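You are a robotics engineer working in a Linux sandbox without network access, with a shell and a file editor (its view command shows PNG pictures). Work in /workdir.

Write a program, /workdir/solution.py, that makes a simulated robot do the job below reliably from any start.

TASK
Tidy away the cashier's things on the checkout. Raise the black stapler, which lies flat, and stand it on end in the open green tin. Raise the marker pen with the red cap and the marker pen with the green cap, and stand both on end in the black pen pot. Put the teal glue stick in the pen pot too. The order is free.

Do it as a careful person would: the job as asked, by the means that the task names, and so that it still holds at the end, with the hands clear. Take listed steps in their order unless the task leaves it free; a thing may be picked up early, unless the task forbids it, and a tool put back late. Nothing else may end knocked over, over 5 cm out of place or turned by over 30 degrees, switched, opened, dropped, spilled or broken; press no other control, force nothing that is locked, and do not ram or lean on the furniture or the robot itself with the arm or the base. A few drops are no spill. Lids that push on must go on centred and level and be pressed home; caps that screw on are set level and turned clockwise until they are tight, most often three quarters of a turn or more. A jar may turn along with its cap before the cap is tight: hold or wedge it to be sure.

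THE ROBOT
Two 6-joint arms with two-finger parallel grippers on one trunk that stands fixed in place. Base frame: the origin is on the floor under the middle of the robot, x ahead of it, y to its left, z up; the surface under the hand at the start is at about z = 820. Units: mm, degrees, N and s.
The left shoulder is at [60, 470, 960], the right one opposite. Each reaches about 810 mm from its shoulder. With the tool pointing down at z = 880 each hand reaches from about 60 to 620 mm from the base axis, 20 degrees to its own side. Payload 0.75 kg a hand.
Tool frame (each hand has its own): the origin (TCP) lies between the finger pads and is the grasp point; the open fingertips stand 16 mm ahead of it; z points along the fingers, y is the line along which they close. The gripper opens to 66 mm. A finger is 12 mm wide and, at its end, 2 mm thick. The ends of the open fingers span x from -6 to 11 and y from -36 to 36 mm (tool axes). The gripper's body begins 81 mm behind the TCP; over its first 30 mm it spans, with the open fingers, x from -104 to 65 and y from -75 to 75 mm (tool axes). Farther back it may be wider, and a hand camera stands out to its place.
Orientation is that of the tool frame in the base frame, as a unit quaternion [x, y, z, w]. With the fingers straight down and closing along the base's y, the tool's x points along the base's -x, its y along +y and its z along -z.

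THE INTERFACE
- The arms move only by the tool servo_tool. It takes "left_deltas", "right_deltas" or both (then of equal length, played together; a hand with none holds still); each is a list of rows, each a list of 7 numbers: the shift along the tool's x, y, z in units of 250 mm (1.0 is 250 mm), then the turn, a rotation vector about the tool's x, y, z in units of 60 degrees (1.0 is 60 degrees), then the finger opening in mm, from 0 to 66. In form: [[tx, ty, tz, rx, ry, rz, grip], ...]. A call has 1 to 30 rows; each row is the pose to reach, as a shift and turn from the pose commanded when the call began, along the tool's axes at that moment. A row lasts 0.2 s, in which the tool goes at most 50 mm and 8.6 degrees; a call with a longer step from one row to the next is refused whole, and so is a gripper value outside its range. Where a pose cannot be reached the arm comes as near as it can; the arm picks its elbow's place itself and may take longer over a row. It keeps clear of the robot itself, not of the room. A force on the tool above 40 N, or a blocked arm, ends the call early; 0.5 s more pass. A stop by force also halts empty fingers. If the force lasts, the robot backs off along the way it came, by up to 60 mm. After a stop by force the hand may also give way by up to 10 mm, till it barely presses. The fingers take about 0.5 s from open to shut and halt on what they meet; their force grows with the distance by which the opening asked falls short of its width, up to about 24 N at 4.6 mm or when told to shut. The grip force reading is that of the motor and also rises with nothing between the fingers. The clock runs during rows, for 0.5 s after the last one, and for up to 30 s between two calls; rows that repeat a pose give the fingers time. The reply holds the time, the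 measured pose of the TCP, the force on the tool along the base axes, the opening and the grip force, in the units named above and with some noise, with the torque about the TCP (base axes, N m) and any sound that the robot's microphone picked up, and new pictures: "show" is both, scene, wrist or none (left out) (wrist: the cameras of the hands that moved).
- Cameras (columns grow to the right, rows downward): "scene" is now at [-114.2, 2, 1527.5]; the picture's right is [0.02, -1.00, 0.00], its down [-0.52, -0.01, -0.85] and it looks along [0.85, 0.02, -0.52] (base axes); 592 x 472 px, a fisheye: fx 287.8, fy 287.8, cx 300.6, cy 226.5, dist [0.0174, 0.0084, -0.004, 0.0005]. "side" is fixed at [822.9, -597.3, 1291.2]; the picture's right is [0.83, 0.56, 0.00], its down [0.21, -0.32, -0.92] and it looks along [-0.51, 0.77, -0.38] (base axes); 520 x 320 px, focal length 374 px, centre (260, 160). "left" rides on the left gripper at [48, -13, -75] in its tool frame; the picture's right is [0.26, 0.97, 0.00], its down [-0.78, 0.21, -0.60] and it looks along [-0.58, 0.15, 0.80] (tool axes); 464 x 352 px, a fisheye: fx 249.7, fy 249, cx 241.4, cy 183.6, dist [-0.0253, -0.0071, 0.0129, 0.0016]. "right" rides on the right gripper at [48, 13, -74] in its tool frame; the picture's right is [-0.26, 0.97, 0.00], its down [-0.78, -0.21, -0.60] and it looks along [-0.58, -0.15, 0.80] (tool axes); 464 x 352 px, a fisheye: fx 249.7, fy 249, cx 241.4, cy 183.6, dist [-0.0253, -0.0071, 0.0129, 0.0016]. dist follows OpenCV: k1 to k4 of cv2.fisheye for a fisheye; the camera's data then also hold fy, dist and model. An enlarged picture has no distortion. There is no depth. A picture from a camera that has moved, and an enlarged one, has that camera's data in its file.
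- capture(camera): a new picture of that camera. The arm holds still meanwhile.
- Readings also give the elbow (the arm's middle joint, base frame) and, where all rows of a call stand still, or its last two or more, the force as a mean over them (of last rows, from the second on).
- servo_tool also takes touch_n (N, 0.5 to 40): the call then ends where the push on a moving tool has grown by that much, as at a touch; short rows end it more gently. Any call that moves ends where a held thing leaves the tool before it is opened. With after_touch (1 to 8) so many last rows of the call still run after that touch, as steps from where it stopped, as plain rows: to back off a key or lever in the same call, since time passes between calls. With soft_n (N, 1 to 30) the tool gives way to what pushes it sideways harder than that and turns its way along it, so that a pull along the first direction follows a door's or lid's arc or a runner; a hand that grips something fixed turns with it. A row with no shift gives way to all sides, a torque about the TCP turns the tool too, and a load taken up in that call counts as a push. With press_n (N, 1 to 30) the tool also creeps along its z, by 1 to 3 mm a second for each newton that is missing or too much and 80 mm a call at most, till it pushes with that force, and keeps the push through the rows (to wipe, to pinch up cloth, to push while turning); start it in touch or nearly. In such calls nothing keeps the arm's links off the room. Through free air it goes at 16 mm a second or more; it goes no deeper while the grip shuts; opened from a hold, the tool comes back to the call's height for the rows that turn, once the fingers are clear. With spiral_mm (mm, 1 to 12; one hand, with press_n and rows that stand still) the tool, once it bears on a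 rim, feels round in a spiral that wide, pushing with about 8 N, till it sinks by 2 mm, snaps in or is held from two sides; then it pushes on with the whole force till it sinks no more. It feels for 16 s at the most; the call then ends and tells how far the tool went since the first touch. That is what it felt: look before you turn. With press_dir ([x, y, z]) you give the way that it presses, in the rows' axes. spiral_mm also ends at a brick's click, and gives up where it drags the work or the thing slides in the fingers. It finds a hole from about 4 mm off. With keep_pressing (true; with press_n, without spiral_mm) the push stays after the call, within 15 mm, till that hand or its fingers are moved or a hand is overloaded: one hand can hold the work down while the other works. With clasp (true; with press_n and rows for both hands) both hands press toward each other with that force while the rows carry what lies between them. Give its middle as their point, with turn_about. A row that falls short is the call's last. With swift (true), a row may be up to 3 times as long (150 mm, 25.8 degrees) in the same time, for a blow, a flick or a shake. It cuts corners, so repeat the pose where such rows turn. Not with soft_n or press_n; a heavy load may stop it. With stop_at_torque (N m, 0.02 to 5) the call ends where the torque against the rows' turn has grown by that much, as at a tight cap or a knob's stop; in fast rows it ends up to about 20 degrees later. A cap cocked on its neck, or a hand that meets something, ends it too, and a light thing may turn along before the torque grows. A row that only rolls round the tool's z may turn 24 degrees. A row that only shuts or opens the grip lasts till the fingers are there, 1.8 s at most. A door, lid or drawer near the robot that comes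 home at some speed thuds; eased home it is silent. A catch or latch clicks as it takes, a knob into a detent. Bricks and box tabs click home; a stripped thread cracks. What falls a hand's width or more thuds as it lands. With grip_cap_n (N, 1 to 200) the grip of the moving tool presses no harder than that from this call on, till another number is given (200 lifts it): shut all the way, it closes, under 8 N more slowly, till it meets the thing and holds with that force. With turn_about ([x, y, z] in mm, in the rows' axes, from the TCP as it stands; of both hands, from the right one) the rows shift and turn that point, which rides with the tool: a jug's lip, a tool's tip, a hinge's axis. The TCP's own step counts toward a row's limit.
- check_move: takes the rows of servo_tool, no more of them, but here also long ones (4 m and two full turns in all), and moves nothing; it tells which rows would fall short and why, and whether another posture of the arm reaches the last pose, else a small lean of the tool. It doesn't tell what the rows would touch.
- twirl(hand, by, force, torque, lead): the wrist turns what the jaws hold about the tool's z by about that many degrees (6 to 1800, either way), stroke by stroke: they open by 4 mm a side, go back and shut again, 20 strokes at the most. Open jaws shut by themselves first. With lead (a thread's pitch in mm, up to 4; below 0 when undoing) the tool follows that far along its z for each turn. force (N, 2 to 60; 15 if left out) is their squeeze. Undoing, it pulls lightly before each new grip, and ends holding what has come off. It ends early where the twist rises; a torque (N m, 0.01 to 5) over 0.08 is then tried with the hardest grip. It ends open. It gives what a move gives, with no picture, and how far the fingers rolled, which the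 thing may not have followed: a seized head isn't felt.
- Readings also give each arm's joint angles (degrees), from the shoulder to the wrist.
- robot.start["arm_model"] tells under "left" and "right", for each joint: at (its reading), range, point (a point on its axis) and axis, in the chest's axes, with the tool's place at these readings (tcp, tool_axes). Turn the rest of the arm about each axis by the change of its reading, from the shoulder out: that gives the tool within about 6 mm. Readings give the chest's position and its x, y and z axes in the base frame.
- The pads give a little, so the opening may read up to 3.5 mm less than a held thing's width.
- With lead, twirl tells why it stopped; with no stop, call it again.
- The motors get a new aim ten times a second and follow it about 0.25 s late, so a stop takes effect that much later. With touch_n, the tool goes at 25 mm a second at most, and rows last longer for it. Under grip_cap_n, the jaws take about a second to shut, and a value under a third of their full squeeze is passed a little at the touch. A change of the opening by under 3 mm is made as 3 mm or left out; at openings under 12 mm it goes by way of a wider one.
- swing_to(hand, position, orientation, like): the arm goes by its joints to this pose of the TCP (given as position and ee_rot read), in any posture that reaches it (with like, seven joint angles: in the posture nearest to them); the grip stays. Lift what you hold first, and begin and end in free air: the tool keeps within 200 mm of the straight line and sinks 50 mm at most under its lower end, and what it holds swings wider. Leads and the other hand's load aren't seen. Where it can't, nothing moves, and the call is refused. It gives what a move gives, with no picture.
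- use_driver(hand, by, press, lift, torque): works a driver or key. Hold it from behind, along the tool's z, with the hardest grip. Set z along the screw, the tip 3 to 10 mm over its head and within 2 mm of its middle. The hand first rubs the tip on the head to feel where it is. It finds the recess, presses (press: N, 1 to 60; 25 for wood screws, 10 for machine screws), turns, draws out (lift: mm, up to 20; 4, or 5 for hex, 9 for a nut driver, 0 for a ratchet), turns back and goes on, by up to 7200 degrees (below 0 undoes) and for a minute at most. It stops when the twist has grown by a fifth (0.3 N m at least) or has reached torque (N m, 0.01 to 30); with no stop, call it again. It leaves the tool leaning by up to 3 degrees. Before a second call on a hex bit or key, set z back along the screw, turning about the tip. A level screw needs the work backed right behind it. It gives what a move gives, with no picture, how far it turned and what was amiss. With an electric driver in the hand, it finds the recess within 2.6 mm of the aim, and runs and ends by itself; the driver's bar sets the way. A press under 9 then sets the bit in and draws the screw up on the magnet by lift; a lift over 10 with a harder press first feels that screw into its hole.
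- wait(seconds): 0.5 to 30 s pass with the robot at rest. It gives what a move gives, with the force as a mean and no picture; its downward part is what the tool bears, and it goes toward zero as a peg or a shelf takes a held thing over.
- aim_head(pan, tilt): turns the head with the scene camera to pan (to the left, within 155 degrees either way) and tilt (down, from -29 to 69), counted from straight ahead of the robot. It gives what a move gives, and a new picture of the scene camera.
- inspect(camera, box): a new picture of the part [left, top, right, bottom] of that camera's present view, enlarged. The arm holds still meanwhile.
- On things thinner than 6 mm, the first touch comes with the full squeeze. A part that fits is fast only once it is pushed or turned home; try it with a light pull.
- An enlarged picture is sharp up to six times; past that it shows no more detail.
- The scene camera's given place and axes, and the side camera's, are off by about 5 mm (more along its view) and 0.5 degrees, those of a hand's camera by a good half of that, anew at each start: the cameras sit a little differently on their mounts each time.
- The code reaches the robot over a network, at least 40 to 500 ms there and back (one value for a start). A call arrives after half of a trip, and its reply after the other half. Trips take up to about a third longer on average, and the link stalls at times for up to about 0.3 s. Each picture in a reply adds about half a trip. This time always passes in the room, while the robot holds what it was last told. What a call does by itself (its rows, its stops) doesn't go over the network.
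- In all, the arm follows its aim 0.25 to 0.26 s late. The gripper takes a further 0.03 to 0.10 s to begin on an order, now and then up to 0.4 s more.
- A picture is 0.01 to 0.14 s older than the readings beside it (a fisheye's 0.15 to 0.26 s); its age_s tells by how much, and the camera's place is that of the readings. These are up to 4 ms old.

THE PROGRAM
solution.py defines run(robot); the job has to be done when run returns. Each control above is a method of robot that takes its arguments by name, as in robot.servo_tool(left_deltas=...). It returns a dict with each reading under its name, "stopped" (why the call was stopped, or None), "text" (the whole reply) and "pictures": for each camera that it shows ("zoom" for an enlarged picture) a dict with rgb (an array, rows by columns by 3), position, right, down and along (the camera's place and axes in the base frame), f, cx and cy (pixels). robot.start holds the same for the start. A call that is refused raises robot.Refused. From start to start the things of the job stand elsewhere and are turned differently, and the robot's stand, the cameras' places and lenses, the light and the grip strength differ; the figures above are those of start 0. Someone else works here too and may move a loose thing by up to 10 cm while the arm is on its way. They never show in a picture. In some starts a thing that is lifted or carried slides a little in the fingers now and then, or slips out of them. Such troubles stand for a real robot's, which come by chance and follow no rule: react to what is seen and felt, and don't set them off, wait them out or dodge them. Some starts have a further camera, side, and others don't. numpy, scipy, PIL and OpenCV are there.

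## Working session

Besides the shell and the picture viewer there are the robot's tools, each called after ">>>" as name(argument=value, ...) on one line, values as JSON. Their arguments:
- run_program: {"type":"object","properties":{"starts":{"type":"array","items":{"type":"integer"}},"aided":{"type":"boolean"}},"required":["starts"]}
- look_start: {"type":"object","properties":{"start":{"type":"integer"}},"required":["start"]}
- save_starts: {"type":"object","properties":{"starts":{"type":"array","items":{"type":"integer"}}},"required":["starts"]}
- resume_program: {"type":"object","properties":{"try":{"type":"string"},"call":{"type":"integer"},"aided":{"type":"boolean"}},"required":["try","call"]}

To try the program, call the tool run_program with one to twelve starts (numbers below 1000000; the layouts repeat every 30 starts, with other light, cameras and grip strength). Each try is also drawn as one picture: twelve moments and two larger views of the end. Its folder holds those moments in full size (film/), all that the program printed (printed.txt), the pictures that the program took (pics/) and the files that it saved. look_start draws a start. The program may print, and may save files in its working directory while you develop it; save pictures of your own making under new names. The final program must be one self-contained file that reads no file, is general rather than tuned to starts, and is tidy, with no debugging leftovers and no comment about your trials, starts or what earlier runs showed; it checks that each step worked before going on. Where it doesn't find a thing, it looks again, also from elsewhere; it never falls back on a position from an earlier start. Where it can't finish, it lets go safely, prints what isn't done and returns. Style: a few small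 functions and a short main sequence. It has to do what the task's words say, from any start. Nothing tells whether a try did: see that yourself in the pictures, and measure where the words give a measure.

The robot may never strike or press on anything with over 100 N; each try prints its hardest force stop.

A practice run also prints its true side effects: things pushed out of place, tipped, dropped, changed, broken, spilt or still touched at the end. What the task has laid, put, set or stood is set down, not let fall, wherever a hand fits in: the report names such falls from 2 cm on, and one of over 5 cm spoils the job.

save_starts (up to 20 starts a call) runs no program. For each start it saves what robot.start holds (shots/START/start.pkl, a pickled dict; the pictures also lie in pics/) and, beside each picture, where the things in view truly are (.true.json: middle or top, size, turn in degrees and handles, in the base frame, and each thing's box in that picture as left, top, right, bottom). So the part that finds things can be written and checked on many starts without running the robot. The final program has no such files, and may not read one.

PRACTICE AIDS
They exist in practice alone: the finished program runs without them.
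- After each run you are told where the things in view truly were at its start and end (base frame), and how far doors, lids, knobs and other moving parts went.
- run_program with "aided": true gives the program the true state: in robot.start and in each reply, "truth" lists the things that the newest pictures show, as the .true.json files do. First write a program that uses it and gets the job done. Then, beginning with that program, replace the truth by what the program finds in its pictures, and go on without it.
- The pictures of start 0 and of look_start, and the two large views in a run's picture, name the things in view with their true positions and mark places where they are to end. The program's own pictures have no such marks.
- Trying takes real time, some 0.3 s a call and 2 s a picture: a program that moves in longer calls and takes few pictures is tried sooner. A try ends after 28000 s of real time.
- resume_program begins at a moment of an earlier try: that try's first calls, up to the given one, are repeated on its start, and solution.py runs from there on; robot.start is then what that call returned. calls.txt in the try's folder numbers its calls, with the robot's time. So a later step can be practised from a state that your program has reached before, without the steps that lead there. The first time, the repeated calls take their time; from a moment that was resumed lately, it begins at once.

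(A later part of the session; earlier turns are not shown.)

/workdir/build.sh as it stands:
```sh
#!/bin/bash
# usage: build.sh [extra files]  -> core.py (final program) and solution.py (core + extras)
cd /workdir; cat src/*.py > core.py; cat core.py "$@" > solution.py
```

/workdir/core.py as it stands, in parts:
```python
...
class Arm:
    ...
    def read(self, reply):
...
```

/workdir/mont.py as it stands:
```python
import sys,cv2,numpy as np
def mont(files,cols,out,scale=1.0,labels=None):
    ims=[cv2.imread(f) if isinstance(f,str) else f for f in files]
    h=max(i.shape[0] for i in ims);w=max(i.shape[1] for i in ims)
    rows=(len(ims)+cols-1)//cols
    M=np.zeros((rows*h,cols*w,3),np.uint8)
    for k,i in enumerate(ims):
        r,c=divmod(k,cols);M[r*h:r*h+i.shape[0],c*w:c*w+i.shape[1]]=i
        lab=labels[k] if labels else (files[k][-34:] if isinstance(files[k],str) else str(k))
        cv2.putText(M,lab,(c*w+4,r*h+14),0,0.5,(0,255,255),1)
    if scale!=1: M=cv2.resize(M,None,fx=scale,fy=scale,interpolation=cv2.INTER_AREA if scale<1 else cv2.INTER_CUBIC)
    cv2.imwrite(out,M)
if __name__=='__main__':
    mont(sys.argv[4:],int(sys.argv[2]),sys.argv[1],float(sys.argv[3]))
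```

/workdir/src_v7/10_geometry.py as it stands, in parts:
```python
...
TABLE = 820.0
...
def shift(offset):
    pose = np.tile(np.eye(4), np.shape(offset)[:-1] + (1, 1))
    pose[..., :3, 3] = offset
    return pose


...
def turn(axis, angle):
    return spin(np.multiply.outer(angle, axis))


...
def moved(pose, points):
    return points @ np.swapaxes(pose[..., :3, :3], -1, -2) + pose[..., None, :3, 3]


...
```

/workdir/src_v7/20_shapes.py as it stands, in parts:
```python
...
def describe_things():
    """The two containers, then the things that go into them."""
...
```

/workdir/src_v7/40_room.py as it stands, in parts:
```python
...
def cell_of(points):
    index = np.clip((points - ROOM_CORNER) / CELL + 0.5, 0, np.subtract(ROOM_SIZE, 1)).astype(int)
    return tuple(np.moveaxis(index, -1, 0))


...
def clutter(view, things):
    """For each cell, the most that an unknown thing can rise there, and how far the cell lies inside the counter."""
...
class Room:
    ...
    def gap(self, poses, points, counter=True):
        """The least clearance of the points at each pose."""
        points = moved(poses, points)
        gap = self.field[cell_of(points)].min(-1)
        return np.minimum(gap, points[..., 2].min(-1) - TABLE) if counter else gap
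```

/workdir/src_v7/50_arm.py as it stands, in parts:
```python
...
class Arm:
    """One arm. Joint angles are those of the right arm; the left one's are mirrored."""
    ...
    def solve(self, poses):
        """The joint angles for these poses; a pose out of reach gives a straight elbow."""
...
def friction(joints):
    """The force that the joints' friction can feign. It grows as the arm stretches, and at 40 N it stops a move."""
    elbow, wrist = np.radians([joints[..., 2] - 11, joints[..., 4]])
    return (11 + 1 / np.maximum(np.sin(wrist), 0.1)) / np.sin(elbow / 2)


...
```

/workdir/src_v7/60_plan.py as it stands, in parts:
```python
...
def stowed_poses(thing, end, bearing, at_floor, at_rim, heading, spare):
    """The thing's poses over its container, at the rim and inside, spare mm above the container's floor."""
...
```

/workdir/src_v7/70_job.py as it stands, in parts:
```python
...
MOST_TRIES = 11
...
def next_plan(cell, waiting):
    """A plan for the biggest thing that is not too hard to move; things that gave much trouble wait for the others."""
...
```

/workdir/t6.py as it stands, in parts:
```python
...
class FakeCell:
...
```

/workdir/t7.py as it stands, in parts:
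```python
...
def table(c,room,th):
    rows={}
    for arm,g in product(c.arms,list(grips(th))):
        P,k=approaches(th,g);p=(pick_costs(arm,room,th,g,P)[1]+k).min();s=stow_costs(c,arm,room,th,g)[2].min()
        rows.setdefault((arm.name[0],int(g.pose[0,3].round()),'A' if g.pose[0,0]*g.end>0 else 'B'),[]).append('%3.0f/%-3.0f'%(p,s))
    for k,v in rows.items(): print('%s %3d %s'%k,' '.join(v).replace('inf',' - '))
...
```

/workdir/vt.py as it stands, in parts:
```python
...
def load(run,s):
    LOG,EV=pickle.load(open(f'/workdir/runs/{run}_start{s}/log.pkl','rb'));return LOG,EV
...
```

View /workdir/runs/024_start168/film.png

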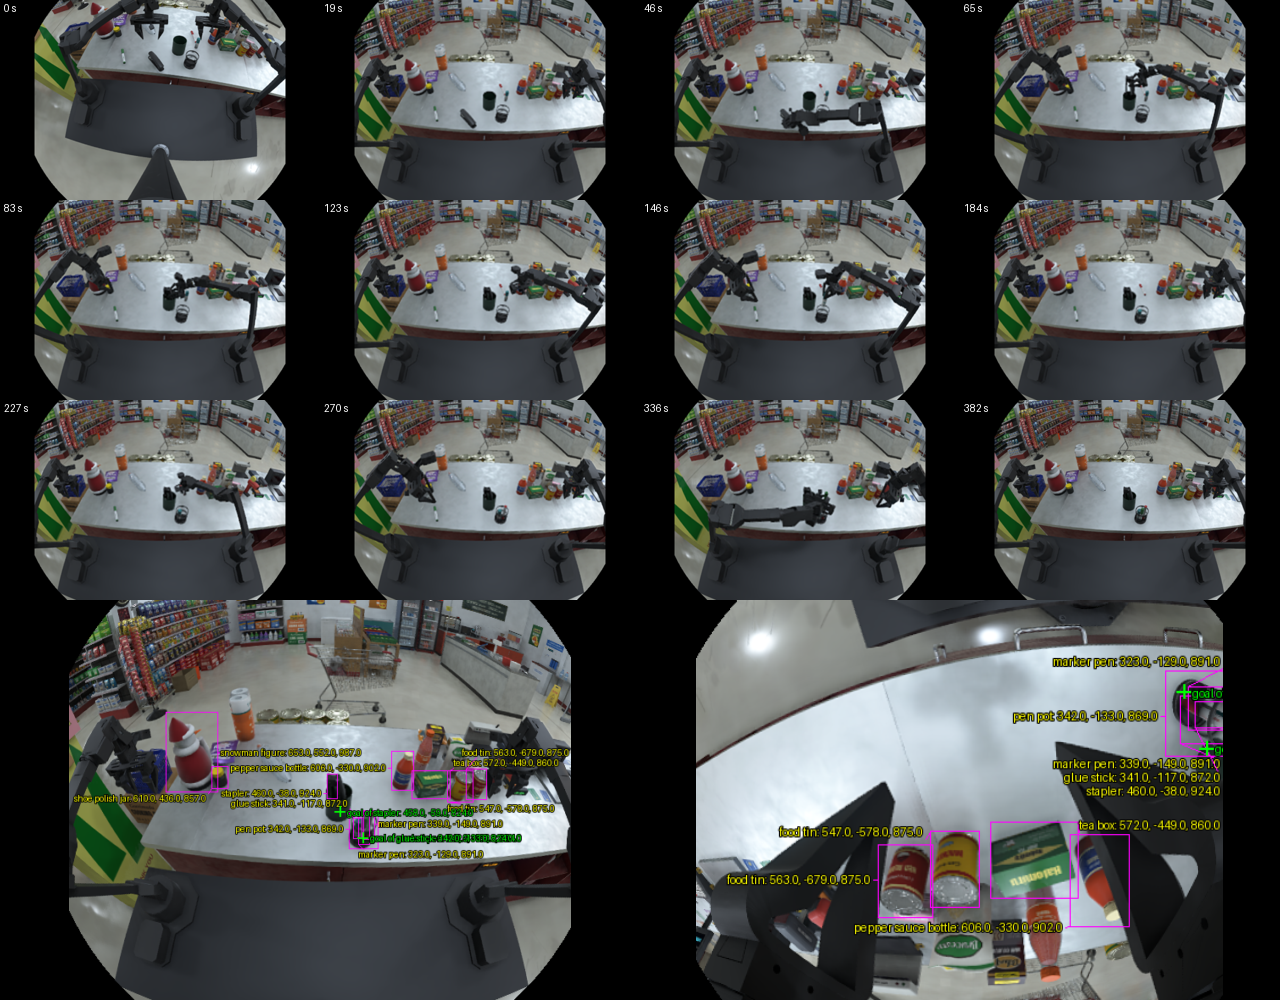

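```bash
cd /workdir && cat t7.py t8.py vt.py | head -90; head -c 900 t5.py; echo; head -c 1200 t6.py; ls shots/0 shots/0/pics
```

```text
# replay a logged plan: t7.py run start ev
from t6 import *
def replay(run,s,k):
    LOG,EV=load(run,s);e=EV[k];rob=R();rob.start=pickle.load(open(f'shots/{int(s)%30}/start.pkl','rb'))
    c=FakeCell();c.arms=[Arm(rob,'left'),Arm(rob,'right')];c.head=e['head'];c.things=describe_things()
    for t,(p,st,r) in zip(c.things,e['things']): t.pose,t.stowed,t.rest=p,st,(t.rests[r.index(True)] if True in r else None)
    th=next(t for t in c.things if t.name==e['name']);H=[np.float32(a) for a in e['clutter']]
    return c,Room(*H,[t for t in c.things if t is not th and t.pose is not None]),th,H
def table(c,room,th):
    rows={}
    for arm,g in product(c.arms,list(grips(th))):
        P,k=approaches(th,g);p=(pick_costs(arm,room,th,g,P)[1]+k).min();s=stow_costs(c,arm,room,th,g)[2].min()
        rows.setdefault((arm.name[0],int(g.pose[0,3].round()),'A' if g.pose[0,0]*g.end>0 else 'B'),[]).append('%3.0f/%-3.0f'%(p,s))
    for k,v in rows.items(): print('%s %3d %s'%k,' '.join(v).replace('inf',' - '))
if __name__=='__main__':
    c,room,th,H=replay(sys.argv[1],sys.argv[2],int(sys.argv[3]))
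    print([(t.name[:3],t.pose[:3,3].round().tolist()) for t in c.things if t.pose is not None]);table(c,room,th)
    im=cv2.applyColorMap(np.uint8(H[0].clip(0,255)),cv2.COLORMAP_JET);im[room.field[...,2]<0]|=np.uint8(128);im[H[1]<=0]//=2
    cv2.imwrite('view/a.png',cv2.resize(im[::-1,::-1],None,fx=2,fy=2,interpolation=0))
# replay first stapler plans with a fresh counter map: t8.py run:start ...
from t7 import *
import cm
def desc(p):
    if not np.isfinite(p.cost): return 'none'
    g=p.grip;tool=(p.goal if p.relay else stowed_poses(p.thing,g.end,*p.goal))@g.pose;q=p.arm.solve(tool)
    return '%s %.1f e%+d s%d t%d %s fr pick %.0f goal %.0f q5 %.0f %s'%(p.arm.name[0],p.cost,g.end,abs(g.pose[0,3]),round(np.degrees(np.arcsin(-g.pose[0,2]*g.end))),'A' if g.pose[0,0]*g.end>0 else 'B',friction(p.arm.solve(p.grasp)),friction(q).max(),q[...,4].min(),'RELAY%s'%p.goal[:2,3] if p.relay else '')
if __name__=='__main__':
  for a in sys.argv[1:]:
    run,s=a.split(':');LOG,EV=load(run,s);k=next(k for k,e in enumerate(EV) if e['kind']=='plan')
    c,room,th,H=replay(run,s,k);c.clutter=clutter(*cm.one(run,s)[:2]);out=[]
    for _ in range(3):
        p=make_plan(c,th);out.append(desc(p))
        if not p.relay: break
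        th.pose=p.goal
    print('L%d'%(int(s)%30),'tin',c.things[0].pose[:2,3].round(),' -> '.join(out),flush=True)
import pickle,numpy as np,cv2,json,glob,time
from mont import mont
import core as C
from core import *
np.set_printoptions(precision=1,suppress=True,linewidth=170)
def draw(view,shape,pose,img=None,count=120):
    img=view.rgb[:,:,::-1].copy() if img is None else img
    b=outline(shape,moved(inverse(pose),view.eye[None])[0],count)
    s=view.steps(b,pose,[2]);u,v=view.pixels(b[0],pose)
    for x,y,k in zip(u,v,s):
        if abs(x)<5000 and abs(y)<5000: cv2.circle(img,(int(x*16),int(y*16)),20,(255,128,0) if np.isnan(k) else (0,255,255) if k>0.4 else (255,0,255),-1,cv2.LINE_AA,4)
    return img
def crop(view,img,X,size=360):
    u,v=view.pixels(np.array([X]));u=int(np.clip(u[0]-size/2,0,img.shape[1]-size));v=int(np.clip(v[0]-size/2,0,img.shape[0]-size))
    return img[v:v+size,u:u+size]
def layout(s):
    th={}
    for f in glob.glob(f'/workdir/shots/{s%30}/pics/*.true.json'):
        for t in json.load(open(f))['things']: th[(t['name'],tuple(t.get('centre',t.get('top'))))]=t
    return list(th.values())
def truthposes(things):
    out={};up=turn(Y,-90)
    ms=sorted([t for t in things if t['name']=='marker pen'],key=lambda t:t['centre'][1])
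    for n,t in zip(('red marker','green marker'),(ms[0],ms[-1])): out[n]=shift(t['centre'])@turn(Z,t['yaw'])
    for t in things:
        c=np.array(t.get('centre',t.get('top')),float)
        if t['name']=='stapler': out['stapler']=shift([c[0],c[1],850])@turn(Z,t['yaw'])
        if t['name']=='glue stick': out['glue stick']=shift([c[0],c[1],868.5])@up
        if t['name'] in('pen pot','pot of pens'): out['pen pot']=shift([c[0],c[1],869])@up
        if t['name'] in('coffee tin','grounds tin'): out['tin']=shift([c[0],c[1],875])@up
    return out
SH={'red marker':marker(RED),'green marker':marker(GREEN),'stapler':STAPLER,'glue stick':GLUE,'pen pot':POT,'tin':TIN}
SV=(2,4,5,7,12,14,16,18,22,23,26,28)

def load(run,s):
    LOG,EV=pickle.load(open(f'/workdir/runs/{run}_start{s}/log.pkl','rb'));return LOG,EV
def pic(LOG,call):
    p=list(LOG[call-1]['pics'].values())[0];return {**p,'rgb':cv2.imdecode(p['rgb'],1)}
def evview(LOG,d,raw=False):
    v=View(pic(LOG,d['call']))
    if not raw:
        v.eye,v.axes=d['eye'],d['axes'];v.maps[np.unpackbits(d['nan'])[:v.maps[...,0].size].reshape(v.maps.shape[:2])>0]=np.nan
    return v
from vt import *
ALL=grid(range(200,800,7),range(-760,761,7))
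ims=[];lab=[];store={}
for s in SV:
    L=pickle.load(open(f'runs/012_start{s}/log.pkl','rb'));T=truthposes(layout(s)+L[2]['r']['truth'])
    v=View([e['r']['pictures']['zoom'] for e in L if e['tag']=='wide'][0]);things=describe_things();t=time.time();row=[]
    for th in things:
        n=th.name.replace('green tin','tin');up=stands(th.rests[0])
        g=T[n] if n in T else likely_poses(th.shape,th.rests[0],v,ALL,1)[0]
        th.pose=fit(th.shape,[v],g,[8,8,.2,.2,.2,1])
    t1=time.time();H,ins=clutter(v,things);t2=time.time();room=Room(H,ins,things)
    print(s,row,'%.1f %.1f %.1f'%(t1-t,t2-t1,time.time()-t2))
    store[s]=H,ins
    im=cv2.applyColorMap((H/340*255).astype(np.uint8),cv2.COLORMAP_JET);im[H==0]=200;im[ins==0]=60
    im[room.field[...,2]<1]=np.where((H==0)[room.field[...,2]<1][:,None],0,im[room.field[...,2]<1]
from vt import *
import sys
class FakeCell:
    def other(s,a): return s.arms[a is s.arms[0]]
    room=Cell.room
class R: pass
def setup(s):
    rob=R();rob.start=pickle.load(open(f'shots/{s}/start.pkl','rb'))
    c=FakeCell();c.arms=[Arm(rob,'left'),Arm(rob,'right')];c.head=shift([-123,0,1506]);c.things=describe_things()
    L=layout(s);T=truthposes(L)
    extra={12:(605,5)}
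    if 'tin' not in T and s in extra: T['tin']=shift([*extra[s],875])@turn(Y,-90)
    for t in c.things: t.pose=T.get(t.name.replace('green tin','tin'))
    HS=pickle.load(open('/workdir/H.pkl','rb'))
    if s in HS: H,ins=HS[s]
    else:
        H=np.zeros(ROOM_SIZE[:2],np.float32);ins=np.maximum(CELLS[:,0].reshape(ROOM_SIZE[:2])-230,0)
        for t in L:
            if 'centre' in t and 'size' in t and t['name'] not in('stapler','marker pen','glue stick','pen pot','coffee tin'):
                k=(np.array(t['centre'][:2])-ROOM_CORNER[:2])/4
                cv2.fillConvexPoly(H,cv2.boxPoints(((k[1],k[0]),(t['size'][1]/4,t['size'][0]/4),-t['yaw'])).astype(np.int32),t['size'][2]+40)
    c.clutter=H,ins
    return c,H,ins
def tiltof(g): return int(round(np.degrees(np.arcsin(-g.pose[0,2]*g.end))))
if __name__==shots/0:
pics
start.pkl

shots/0/pics:
000_left.json
000_left.png
000_left.true.json
000_right.json
000_right.png
000_right.true.json
000_scene.json
000_scene.png
000_scene.true.json
000_side.json
000_side.png
000_side.true.json
```

```bash
cd /workdir && cat > lay.py <<'EOF'
# first plan event of each layout from recent runs -> L.pkl
from vt import *
import re,os
out={}
for d in sorted(glob.glob('runs/02[1-4]_start*')):
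    run,s=re.match(r'runs/(\d+)_start(\d+)',d).groups()
    if not os.path.exists(d+'/log.pkl'): continue
    LOG,EV=load(run,s);e=next(e for e in EV if e['kind']=='plan')
    out[int(s)%30]=(run,s,e)
pickle.dump(out,open('L.pkl','wb'))
for k in sorted(out):
    run,s,e=out[k];ins=np.float32(e['clutter'][1]);edge=100+4*np.argmax(ins[:,225]>0)
    print(k,run,s,'edge',edge,' '.join('%s(%d,%d)'%(n,*p[:2,3]) for n,(p,_,_) in zip('tin pot sta glu red gre'.split(),e['things'])))
EOF
python3 lay.py
```

```text
0 024 150 edge 268 tin(592,9) pot(435,-7) sta(485,267) glu(433,-166) red(597,-138) gre(370,258)
1 023 121 edge 280 tin(643,-44) pot(331,-76) sta(463,-9) glu(423,-400) red(524,-267) gre(334,215)
2 022 92 edge 284 tin(699,-166) pot(435,-172) sta(398,14) glu(590,-430) red(563,-167) gre(313,166)
3 024 153 edge 268 tin(553,67) pot(376,-35) sta(459,323) glu(570,-182) red(518,-56) gre(314,374)
4 024 154 edge 248 tin(619,82) pot(388,81) sta(397,274) glu(448,-144) red(489,-49) gre(296,296)
5 022 95 edge 216 tin(599,-16) pot(259,-168) sta(336,89) glu(427,-242) red(543,-168) gre(280,312)
6 022 96 edge 200 tin(590,13) pot(317,-72) sta(346,75) glu(370,-332) red(433,-217) gre(361,201)
7 021 97 edge 296 tin(668,106) pot(441,-67) sta(519,90) glu(541,-242) red(639,-63) gre(377,368)
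8 024 158 edge 280 tin(566,-1) pot(344,-140) sta(385,69) glu(508,-289) red(646,-152) gre(326,335)
9 022 99 edge 236 tin(589,32) pot(294,-71) sta(441,63) glu(515,-247) red(461,-138) gre(423,334)
10 021 70 edge 228 tin(622,-84) pot(438,-53) sta(406,59) glu(406,-279) red(461,-158) gre(321,355)
11 022 101 edge 240 tin(470,4) pot(276,-116) sta(426,168) glu(502,-250) red(495,-171) gre(494,313)
12 024 162 edge 268 tin(657,-77) pot(333,-67) sta(365,63) glu(381,-375) red(451,-144) gre(420,280)
13 024 163 edge 292 tin(626,-124) pot(428,-68) sta(427,54) glu(418,-237) red(554,-275) gre(493,218)
14 022 104 edge 264 tin(724,-278) pot(374,-328) sta(425,-123) glu(557,-594) red(625,-419) gre(429,102)
15 022 105 edge 264 tin(530,43) pot(324,-23) sta(304,208) glu(503,-221) red(596,-72) gre(393,407)
16 022 106 edge 264 tin(535,90) pot(425,125) sta(294,205) glu(479,-288) red(432,-140) gre(361,404)
17 024 167 edge 224 tin(631,37) pot(384,60) sta(331,164) glu(419,-221) red(460,-45) gre(368,290)
18 024 168 edge 260 tin(456,-51) pot(346,-130) sta(331,93) glu(513,-184) red(630,-170) gre(376,332)
19 021 79 edge 260 tin(614,-113) pot(433,-119) sta(417,70) glu(561,-264) red(480,-266) gre(396,250)
20 021 80 edge 272 tin(596,-45) pot(418,-71) sta(471,76) glu(564,-251) red(450,-260) gre(318,173)
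21 023 111 edge 252 tin(544,-114) pot(280,-154) sta(444,56) glu(536,-300) red(428,-308) gre(367,249)
22 024 172 edge 360 tin(607,-77) pot(444,-91) sta(409,52) glu(465,-351) red(629,-257) gre(573,287)
23 022 113 edge 296 tin(622,310) pot(355,198) sta(321,408) glu(455,-60) red(591,194) gre(363,624)
24 021 84 edge 272 tin(480,-55) pot(329,-108) sta(473,103) glu(373,-207) red(609,-138) gre(463,277)
25 021 85 edge 232 tin(625,-38) pot(298,-52) sta(402,48) glu(481,-344) red(473,-234) gre(298,217)
26 024 176 edge 244 tin(652,-196) pot(331,-121) sta(450,30) glu(469,-352) red(510,-164) gre(336,202)
27 021 87 edge 292 tin(560,-32) pot(362,6) sta(432,82) glu(460,-299) red(478,-124) gre(364,336)
28 024 178 edge 300 tin(650,-268) pot(446,-304) sta(327,-84) glu(423,-506) red(502,-496) gre(374,73)
29 023 119 edge 280 tin(678,-110) pot(431,-94) sta(365,92) glu(468,-210) red(603,-258) gre(496,263)
```

```bash
cd /workdir && cat > mc.py <<'EOF'
# Monte-Carlo planning on made-up layouts: mc.py from to
from t8 import *
L=pickle.load(open('L.pkl','rb'))
BOX=[((200,450),(-80,80)),((40,210),(-120,60)),((35,220),(60,250)),((100,310),(-340,-170)),((175,370),(-240,-60)),((35,250),(230,380))]
def make(seed):
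    rng=np.random.default_rng(seed);run,s,e=L[seed%30];rob=R();rob.start=pickle.load(open(f'shots/{seed%30}/start.pkl','rb'))
    c=FakeCell();c.arms=[Arm(rob,'left'),Arm(rob,'right')];c.head=e['head'];c.things=describe_things();c.clutter=[np.float32(a) for a in e['clutter']]
    yc=np.mean([p[1,3] for p,_,_ in e['things']]);ins=c.clutter[1]
    for t,(bx,by) in zip(c.things,BOX):
        room=c.room()
        for _ in range(500):
            y=yc+rng.uniform(*by);edge=100+4*np.argmax(ins[:,int((y+900)/4)]>0)
            p=shift([edge+rng.uniform(*bx),y,TABLE])@turn(Z,rng.uniform(0,360))@t.rest.pose
            if p[0,3]<(725 if t is c.things[0] else 650) and room.gap(p,t.points,False)>18 and ins[cell_of(moved(p,t.points))[:2]].min()>0: break
        t.pose,t.found=p,True
    return c
def play(c):
    out=[];worst=0
    while w:=[t for t in c.things if t.home and not t.stowed and t.tries<MOST_TRIES]:
        p=next_plan(c,w);t=p.thing
        if not np.isfinite(p.cost): out.append(t.name[:3]+'-');t.tries+=4;continue
        tool=(p.goal if p.relay else stowed_poses(t,p.grip.end,*p.goal))@p.grip.pose
        fr=max(friction(p.arm.solve(p.grasp)),friction(p.arm.solve(tool)).max());worst=max(worst,fr)
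        out.append('%s%s%.0f%s%s'%(t.name[:3],p.arm.name[0].upper(),p.cost,'>'*p.relay,'[f%.0f]'%fr if fr>33 else ''));t.tries+=1
        if p.relay: t.pose=p.goal
        else: t.pose,t.stowed=stowed_poses(t,p.grip.end,*p.goal)[2],True
    return out,[t.name for t in c.things if t.home and not t.stowed]
if __name__=='__main__':
    for seed in range(int(sys.argv[1]),int(sys.argv[2])):
        c=make(seed);pos=' '.join('%d,%d'%tuple(t.pose[:2,3]) for t in c.things);out,left=play(c)
        print(seed,'FAIL' if left else 'ok',' '.join(out),'|',pos,flush=True)
EOF
(OMP_NUM_THREADS=1 python3 mc.py 0 60 > mc_a.txt 2>&1 &) ; (OMP_NUM_THREADS=1 python3 mc.py 60 120 > mc_b.txt 2>&1 &) ; sleep 240; cat mc_a.txt mc_b.txt
```

```text
0 ok staL0 gluR4 redR6 greL4 | 535,59 450,-79 433,212 543,-143 615,-171 389,312
1 ok staR35> staR21[f39] gluR10 redR0 greL1 | 713,-95 373,-46 402,120 521,-381 465,-255 490,277
2 ok staR4 gluR2 redR29>[f35] redR1 greL18> greR8 | 574,-164 450,-229 333,-30 538,-354 617,-288 506,199
3 ok staL3 gluR7 redR19 greL0 | 527,15 320,66 320,232 466,-238 595,-104 461,344
4 ok staL2 gluR5 redR12 greL2 | 567,160 391,-15 299,302 521,-176 615,-83 397,346
5 ok staL14[f33] gluR2 redR5 greL1 | 617,16 265,-100 371,217 394,-228 398,-150 438,299
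6 ok staR2 gluR3 redR1 greL2 | 485,-49 296,-53 235,154 394,-250 484,-158 253,304
60 ok staL2 gluR3 redR1 greL2 | 474,9 330,-5 467,287 471,-139 544,-189 398,403
61 ok staL26> staR13[f33] gluR5 redR8 greL3 | 664,-117 389,-89 502,152 500,-320 566,-233 347,202
62 ok staL19> staR10 gluR11 redR2 greL15> greR7 | 682,-108 461,-194 476,31 601,-425 551,-327 435,170
63 ok staL27[f39] gluR6 redR1 greL2 | 712,91 342,52 344,211 479,-89 549,-100 361,428
64 ok staL2 gluR9 redR12 greL9 | 570,161 429,27 382,337 443,-244 521,-49 384,423
65 ok staR2 gluR3 redR7 greL5 | 541,-104 412,-111 309,29 416,-211 391,-252 346,276
66 ok staL10 gluR4 redR2 greL1 | 569,12 320,-62 311,24 470,-240 406,-235 283,245
67 ok staL2 gluR8 redR4 greL7 | 523,18 396,-32 356,265 583,-169 544,-167 495,311
```

```bash
cd /workdir && while pgrep -f "mc.py" >/dev/null; do sleep 10; done; echo done
```

```text
Still running in the background as job /tmp/bash_jobs.1000/2299d44fdf30 (pid 7454).
```

```bash
kill -- -$(cat /tmp/bash_jobs.1000/2299d44fdf30/pid); cd /workdir; sleep 570; wc -l mc_a.txt mc_b.txt
```

```text
  48 mc_a.txt
  47 mc_b.txt
  95 total
```

```bash
cd /workdir; sleep 575; wc -l mc_a.txt mc_b.txt
```

```text
   60 mc_a.txt
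   60 mc_b.txt
  120 total
```

```bash
cd /workdir; grep -c ok mc_a.txt mc_b.txt; grep -h "FAIL\|\[f[4-9][0-9]\]\|[a-z]- \|[LR][4-9][0-9]\|[LR]1[0-9][0-9]" mc_a.txt mc_b.txt
```

```text
mc_a.txt:59
mc_b.txt:60
7 ok gluR4 redR0 greL5 staL60> staL51[f46] | 716,51 387,-47 474,92 471,-228 565,-162 525,344
8 ok gluR3 redR0 greL7 staL73[f52] | 697,16 383,-71 355,121 428,-338 508,-193 446,290
13 ok gluR2 redR1 greL2 staL169> staR158[f71] | 705,-13 333,-145 395,174 448,-398 547,-238 458,279
18 ok staL17> staR8 gluR3 greL12[f34] redR103>[f46] redR6 | 635,-34 456,-123 409,163 409,-337 604,-95 444,305
36 FAIL staR7 gluR2 greL1 red- red- red- | 499,-106 356,-102 392,106 377,-370 561,-176 269,216
50 ok gluR4 redR5 greL4 staL100>[f40] staR38[f43] | 684,-17 356,-8 489,47 418,-347 567,-126 427,169
52 ok staR39> staR30[f41] gluR3 redR6 greL17> greR8 | 695,-54 469,-191 405,62 620,-252 518,-291 520,166
68 ok gluR6 redR38>[f35] redR2 greL5 staR43> staR34[f42] | 692,-32 485,-37 412,54 422,-339 638,-153 395,215
78 ok gluR6 redR6 greL9 staL47> staR27[f38] | 684,-31 363,12 358,113 526,-244 565,-130 502,246
84 ok gluR5 redR1 greL2 staL78[f52] | 697,15 350,17 363,161 405,-218 498,-186 390,320
87 ok gluR4 redR7 greL4 staL62[f50] | 687,6 400,-38 431,157 385,-336 567,-118 500,254
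```

```bash
cd /workdir; cat > mc2.py <<'EOF'
from mc import *
ims=[]
for a in sys.argv[1:]:
    seed,k=map(int,a.split(':'));c=make(seed);th=c.things[k];room=c.room(without=th);print(seed,th.name,th.pose[:3,3],th.pose[:3,0]*10);table(c,room,th)
    H=c.clutter;im=cv2.applyColorMap(np.uint8(H[0].clip(0,255)),cv2.COLORMAP_JET);im[c.room().field[...,2]<0]|=np.uint8(128);im[H[1]<=0]//=2
    ims.append(cv2.resize(im[::-1,::-1][:,150:400],None,fx=2,fy=2,interpolation=0))
cv2.imwrite('view/a.png',np.hstack(ims))
EOF
python3 mc2.py 36:4 18:4 | grep -v "^l"
```

```text
36 red marker [ 561.2 -176.8  829. ] [2.1 9.8 0. ]
r  47 A  - / -   - /11   - /4    - /-0   - /-0   - /-0   - /-0   - /-0   - /-0 
r  47 B  - /7    - /5    - /3    - /1    - /0    - /-0   - /-0   - /-0   - /-0 
r -47 A  - / -   - /11   - /4    - /-0   - /-0   - /-0   - /-0   - /-0   - /-0 
r -47 B  - /7    - /5    - /3    - /1    - /0    - /-0   - /-0   - /-0   - /-0 
r  20 A  - / -   - / -   - / -   - / -   - / -   - /9    - /7    - /4    - /4  
r  20 B  - / -   - / -   - / -   - / -   - / -   - /10   - /10   - /5    - /4  
r -20 A  - / -   - / -   - / -   - / -   - / -   - /9    - /7    - /4    - /4  
r -20 B  - / -   - / -   - / -   - / -   - / -   - /10   - /10   - /5    - /4  
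18 red marker [604.3 -95.2 829. ] [ 9.5 -3.2  0. ]
r  47 A  - / -   88/11  141/4    - /-0   - /-0   - /-0   - /-0   - /-0   - /-0 
r  47 B  - /13   - /8    - /3    - /1    - /-0   - /-0   - /-0   - /-0   - /-0 
r -47 A  - / -   - /11   - /4    - /-0   - /-0   - /-0   - /-0   - /-0   - /-0 
r -47 B  - /13   - /8    - /3    - /1    - /-0   - /-0   - /-0   - /-0   - /-0 
r  20 A  - / -   - / -   - / -   - / -   - / -   - /9    - /7    - /4    - /4  
r  20 B  - / -   - / -   - / -   - / -   - / -   - /10   - /9    - /5    - /4  
r -20 A  - / -   - / -  155/ -   - / -   - / -   - /9    - /7    - /4    - /4  
r -20 B  - / -   - / -   - / -   - / -   - / -   - /10   - /9    - /5    - /4  
```

View /workdir/view/a.png

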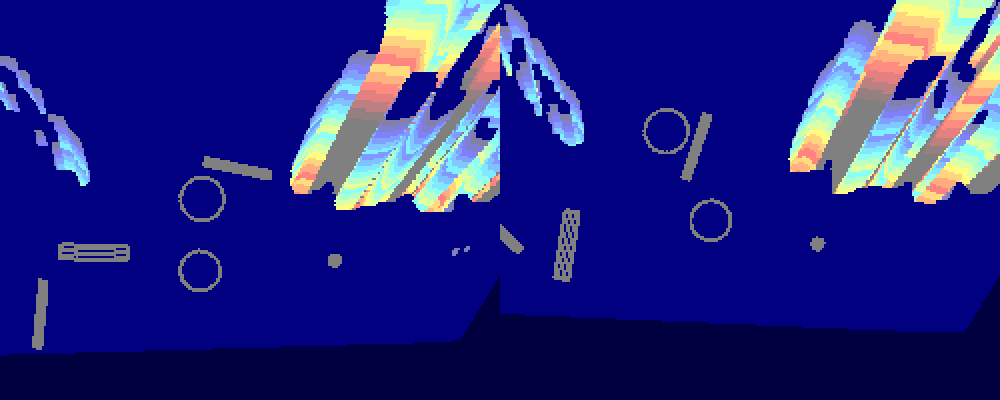

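```bash
cd /workdir; ./build.sh; cmp core.py solution.py && wc -l solution.py; python3 - <<'EOF'
import ast,re
src=open('/workdir/solution.py').read();t=ast.parse(src)
names=set()
for n in ast.walk(t):
    if isinstance(n,(ast.FunctionDef,ast.ClassDef)): names.add(n.name)
for n in t.body:
    if isinstance(n,ast.Assign):
        for x in ast.walk(n.targets[0]):
            if isinstance(x,ast.Name): names.add(x.id)
    if isinstance(n,(ast.Import,ast.ImportFrom)):
        for a in n.names: names.add(a.asname or a.name)
print('unused:',[n for n in names if len(re.findall(r'\b'+n+r'\b',src))<2])
for f in ast.walk(t):
    if isinstance(f,ast.FunctionDef):
        st={x.id for x in ast.walk(f) if isinstance(x,ast.Name) and isinstance(x.ctx,ast.Store)}|{a.arg for a in f.args.args}
        ld={x.id for x in ast.walk(f) if isinstance(x,ast.Name) and isinstance(x.ctx,ast.Load)}
        if st-ld-{'_','self'}: print(f.name,st-ld)
        if f.end_lineno-f.lineno>18: print('long',f.name,f.end_lineno-f.lineno+1)
print(re.findall(r'open\(|pickle|truth|start \d|trial|earlier run',src))
EOF
```

```text
1179 solution.py
unused: []
long fit 21
long route 20
long insert 20
[]
```

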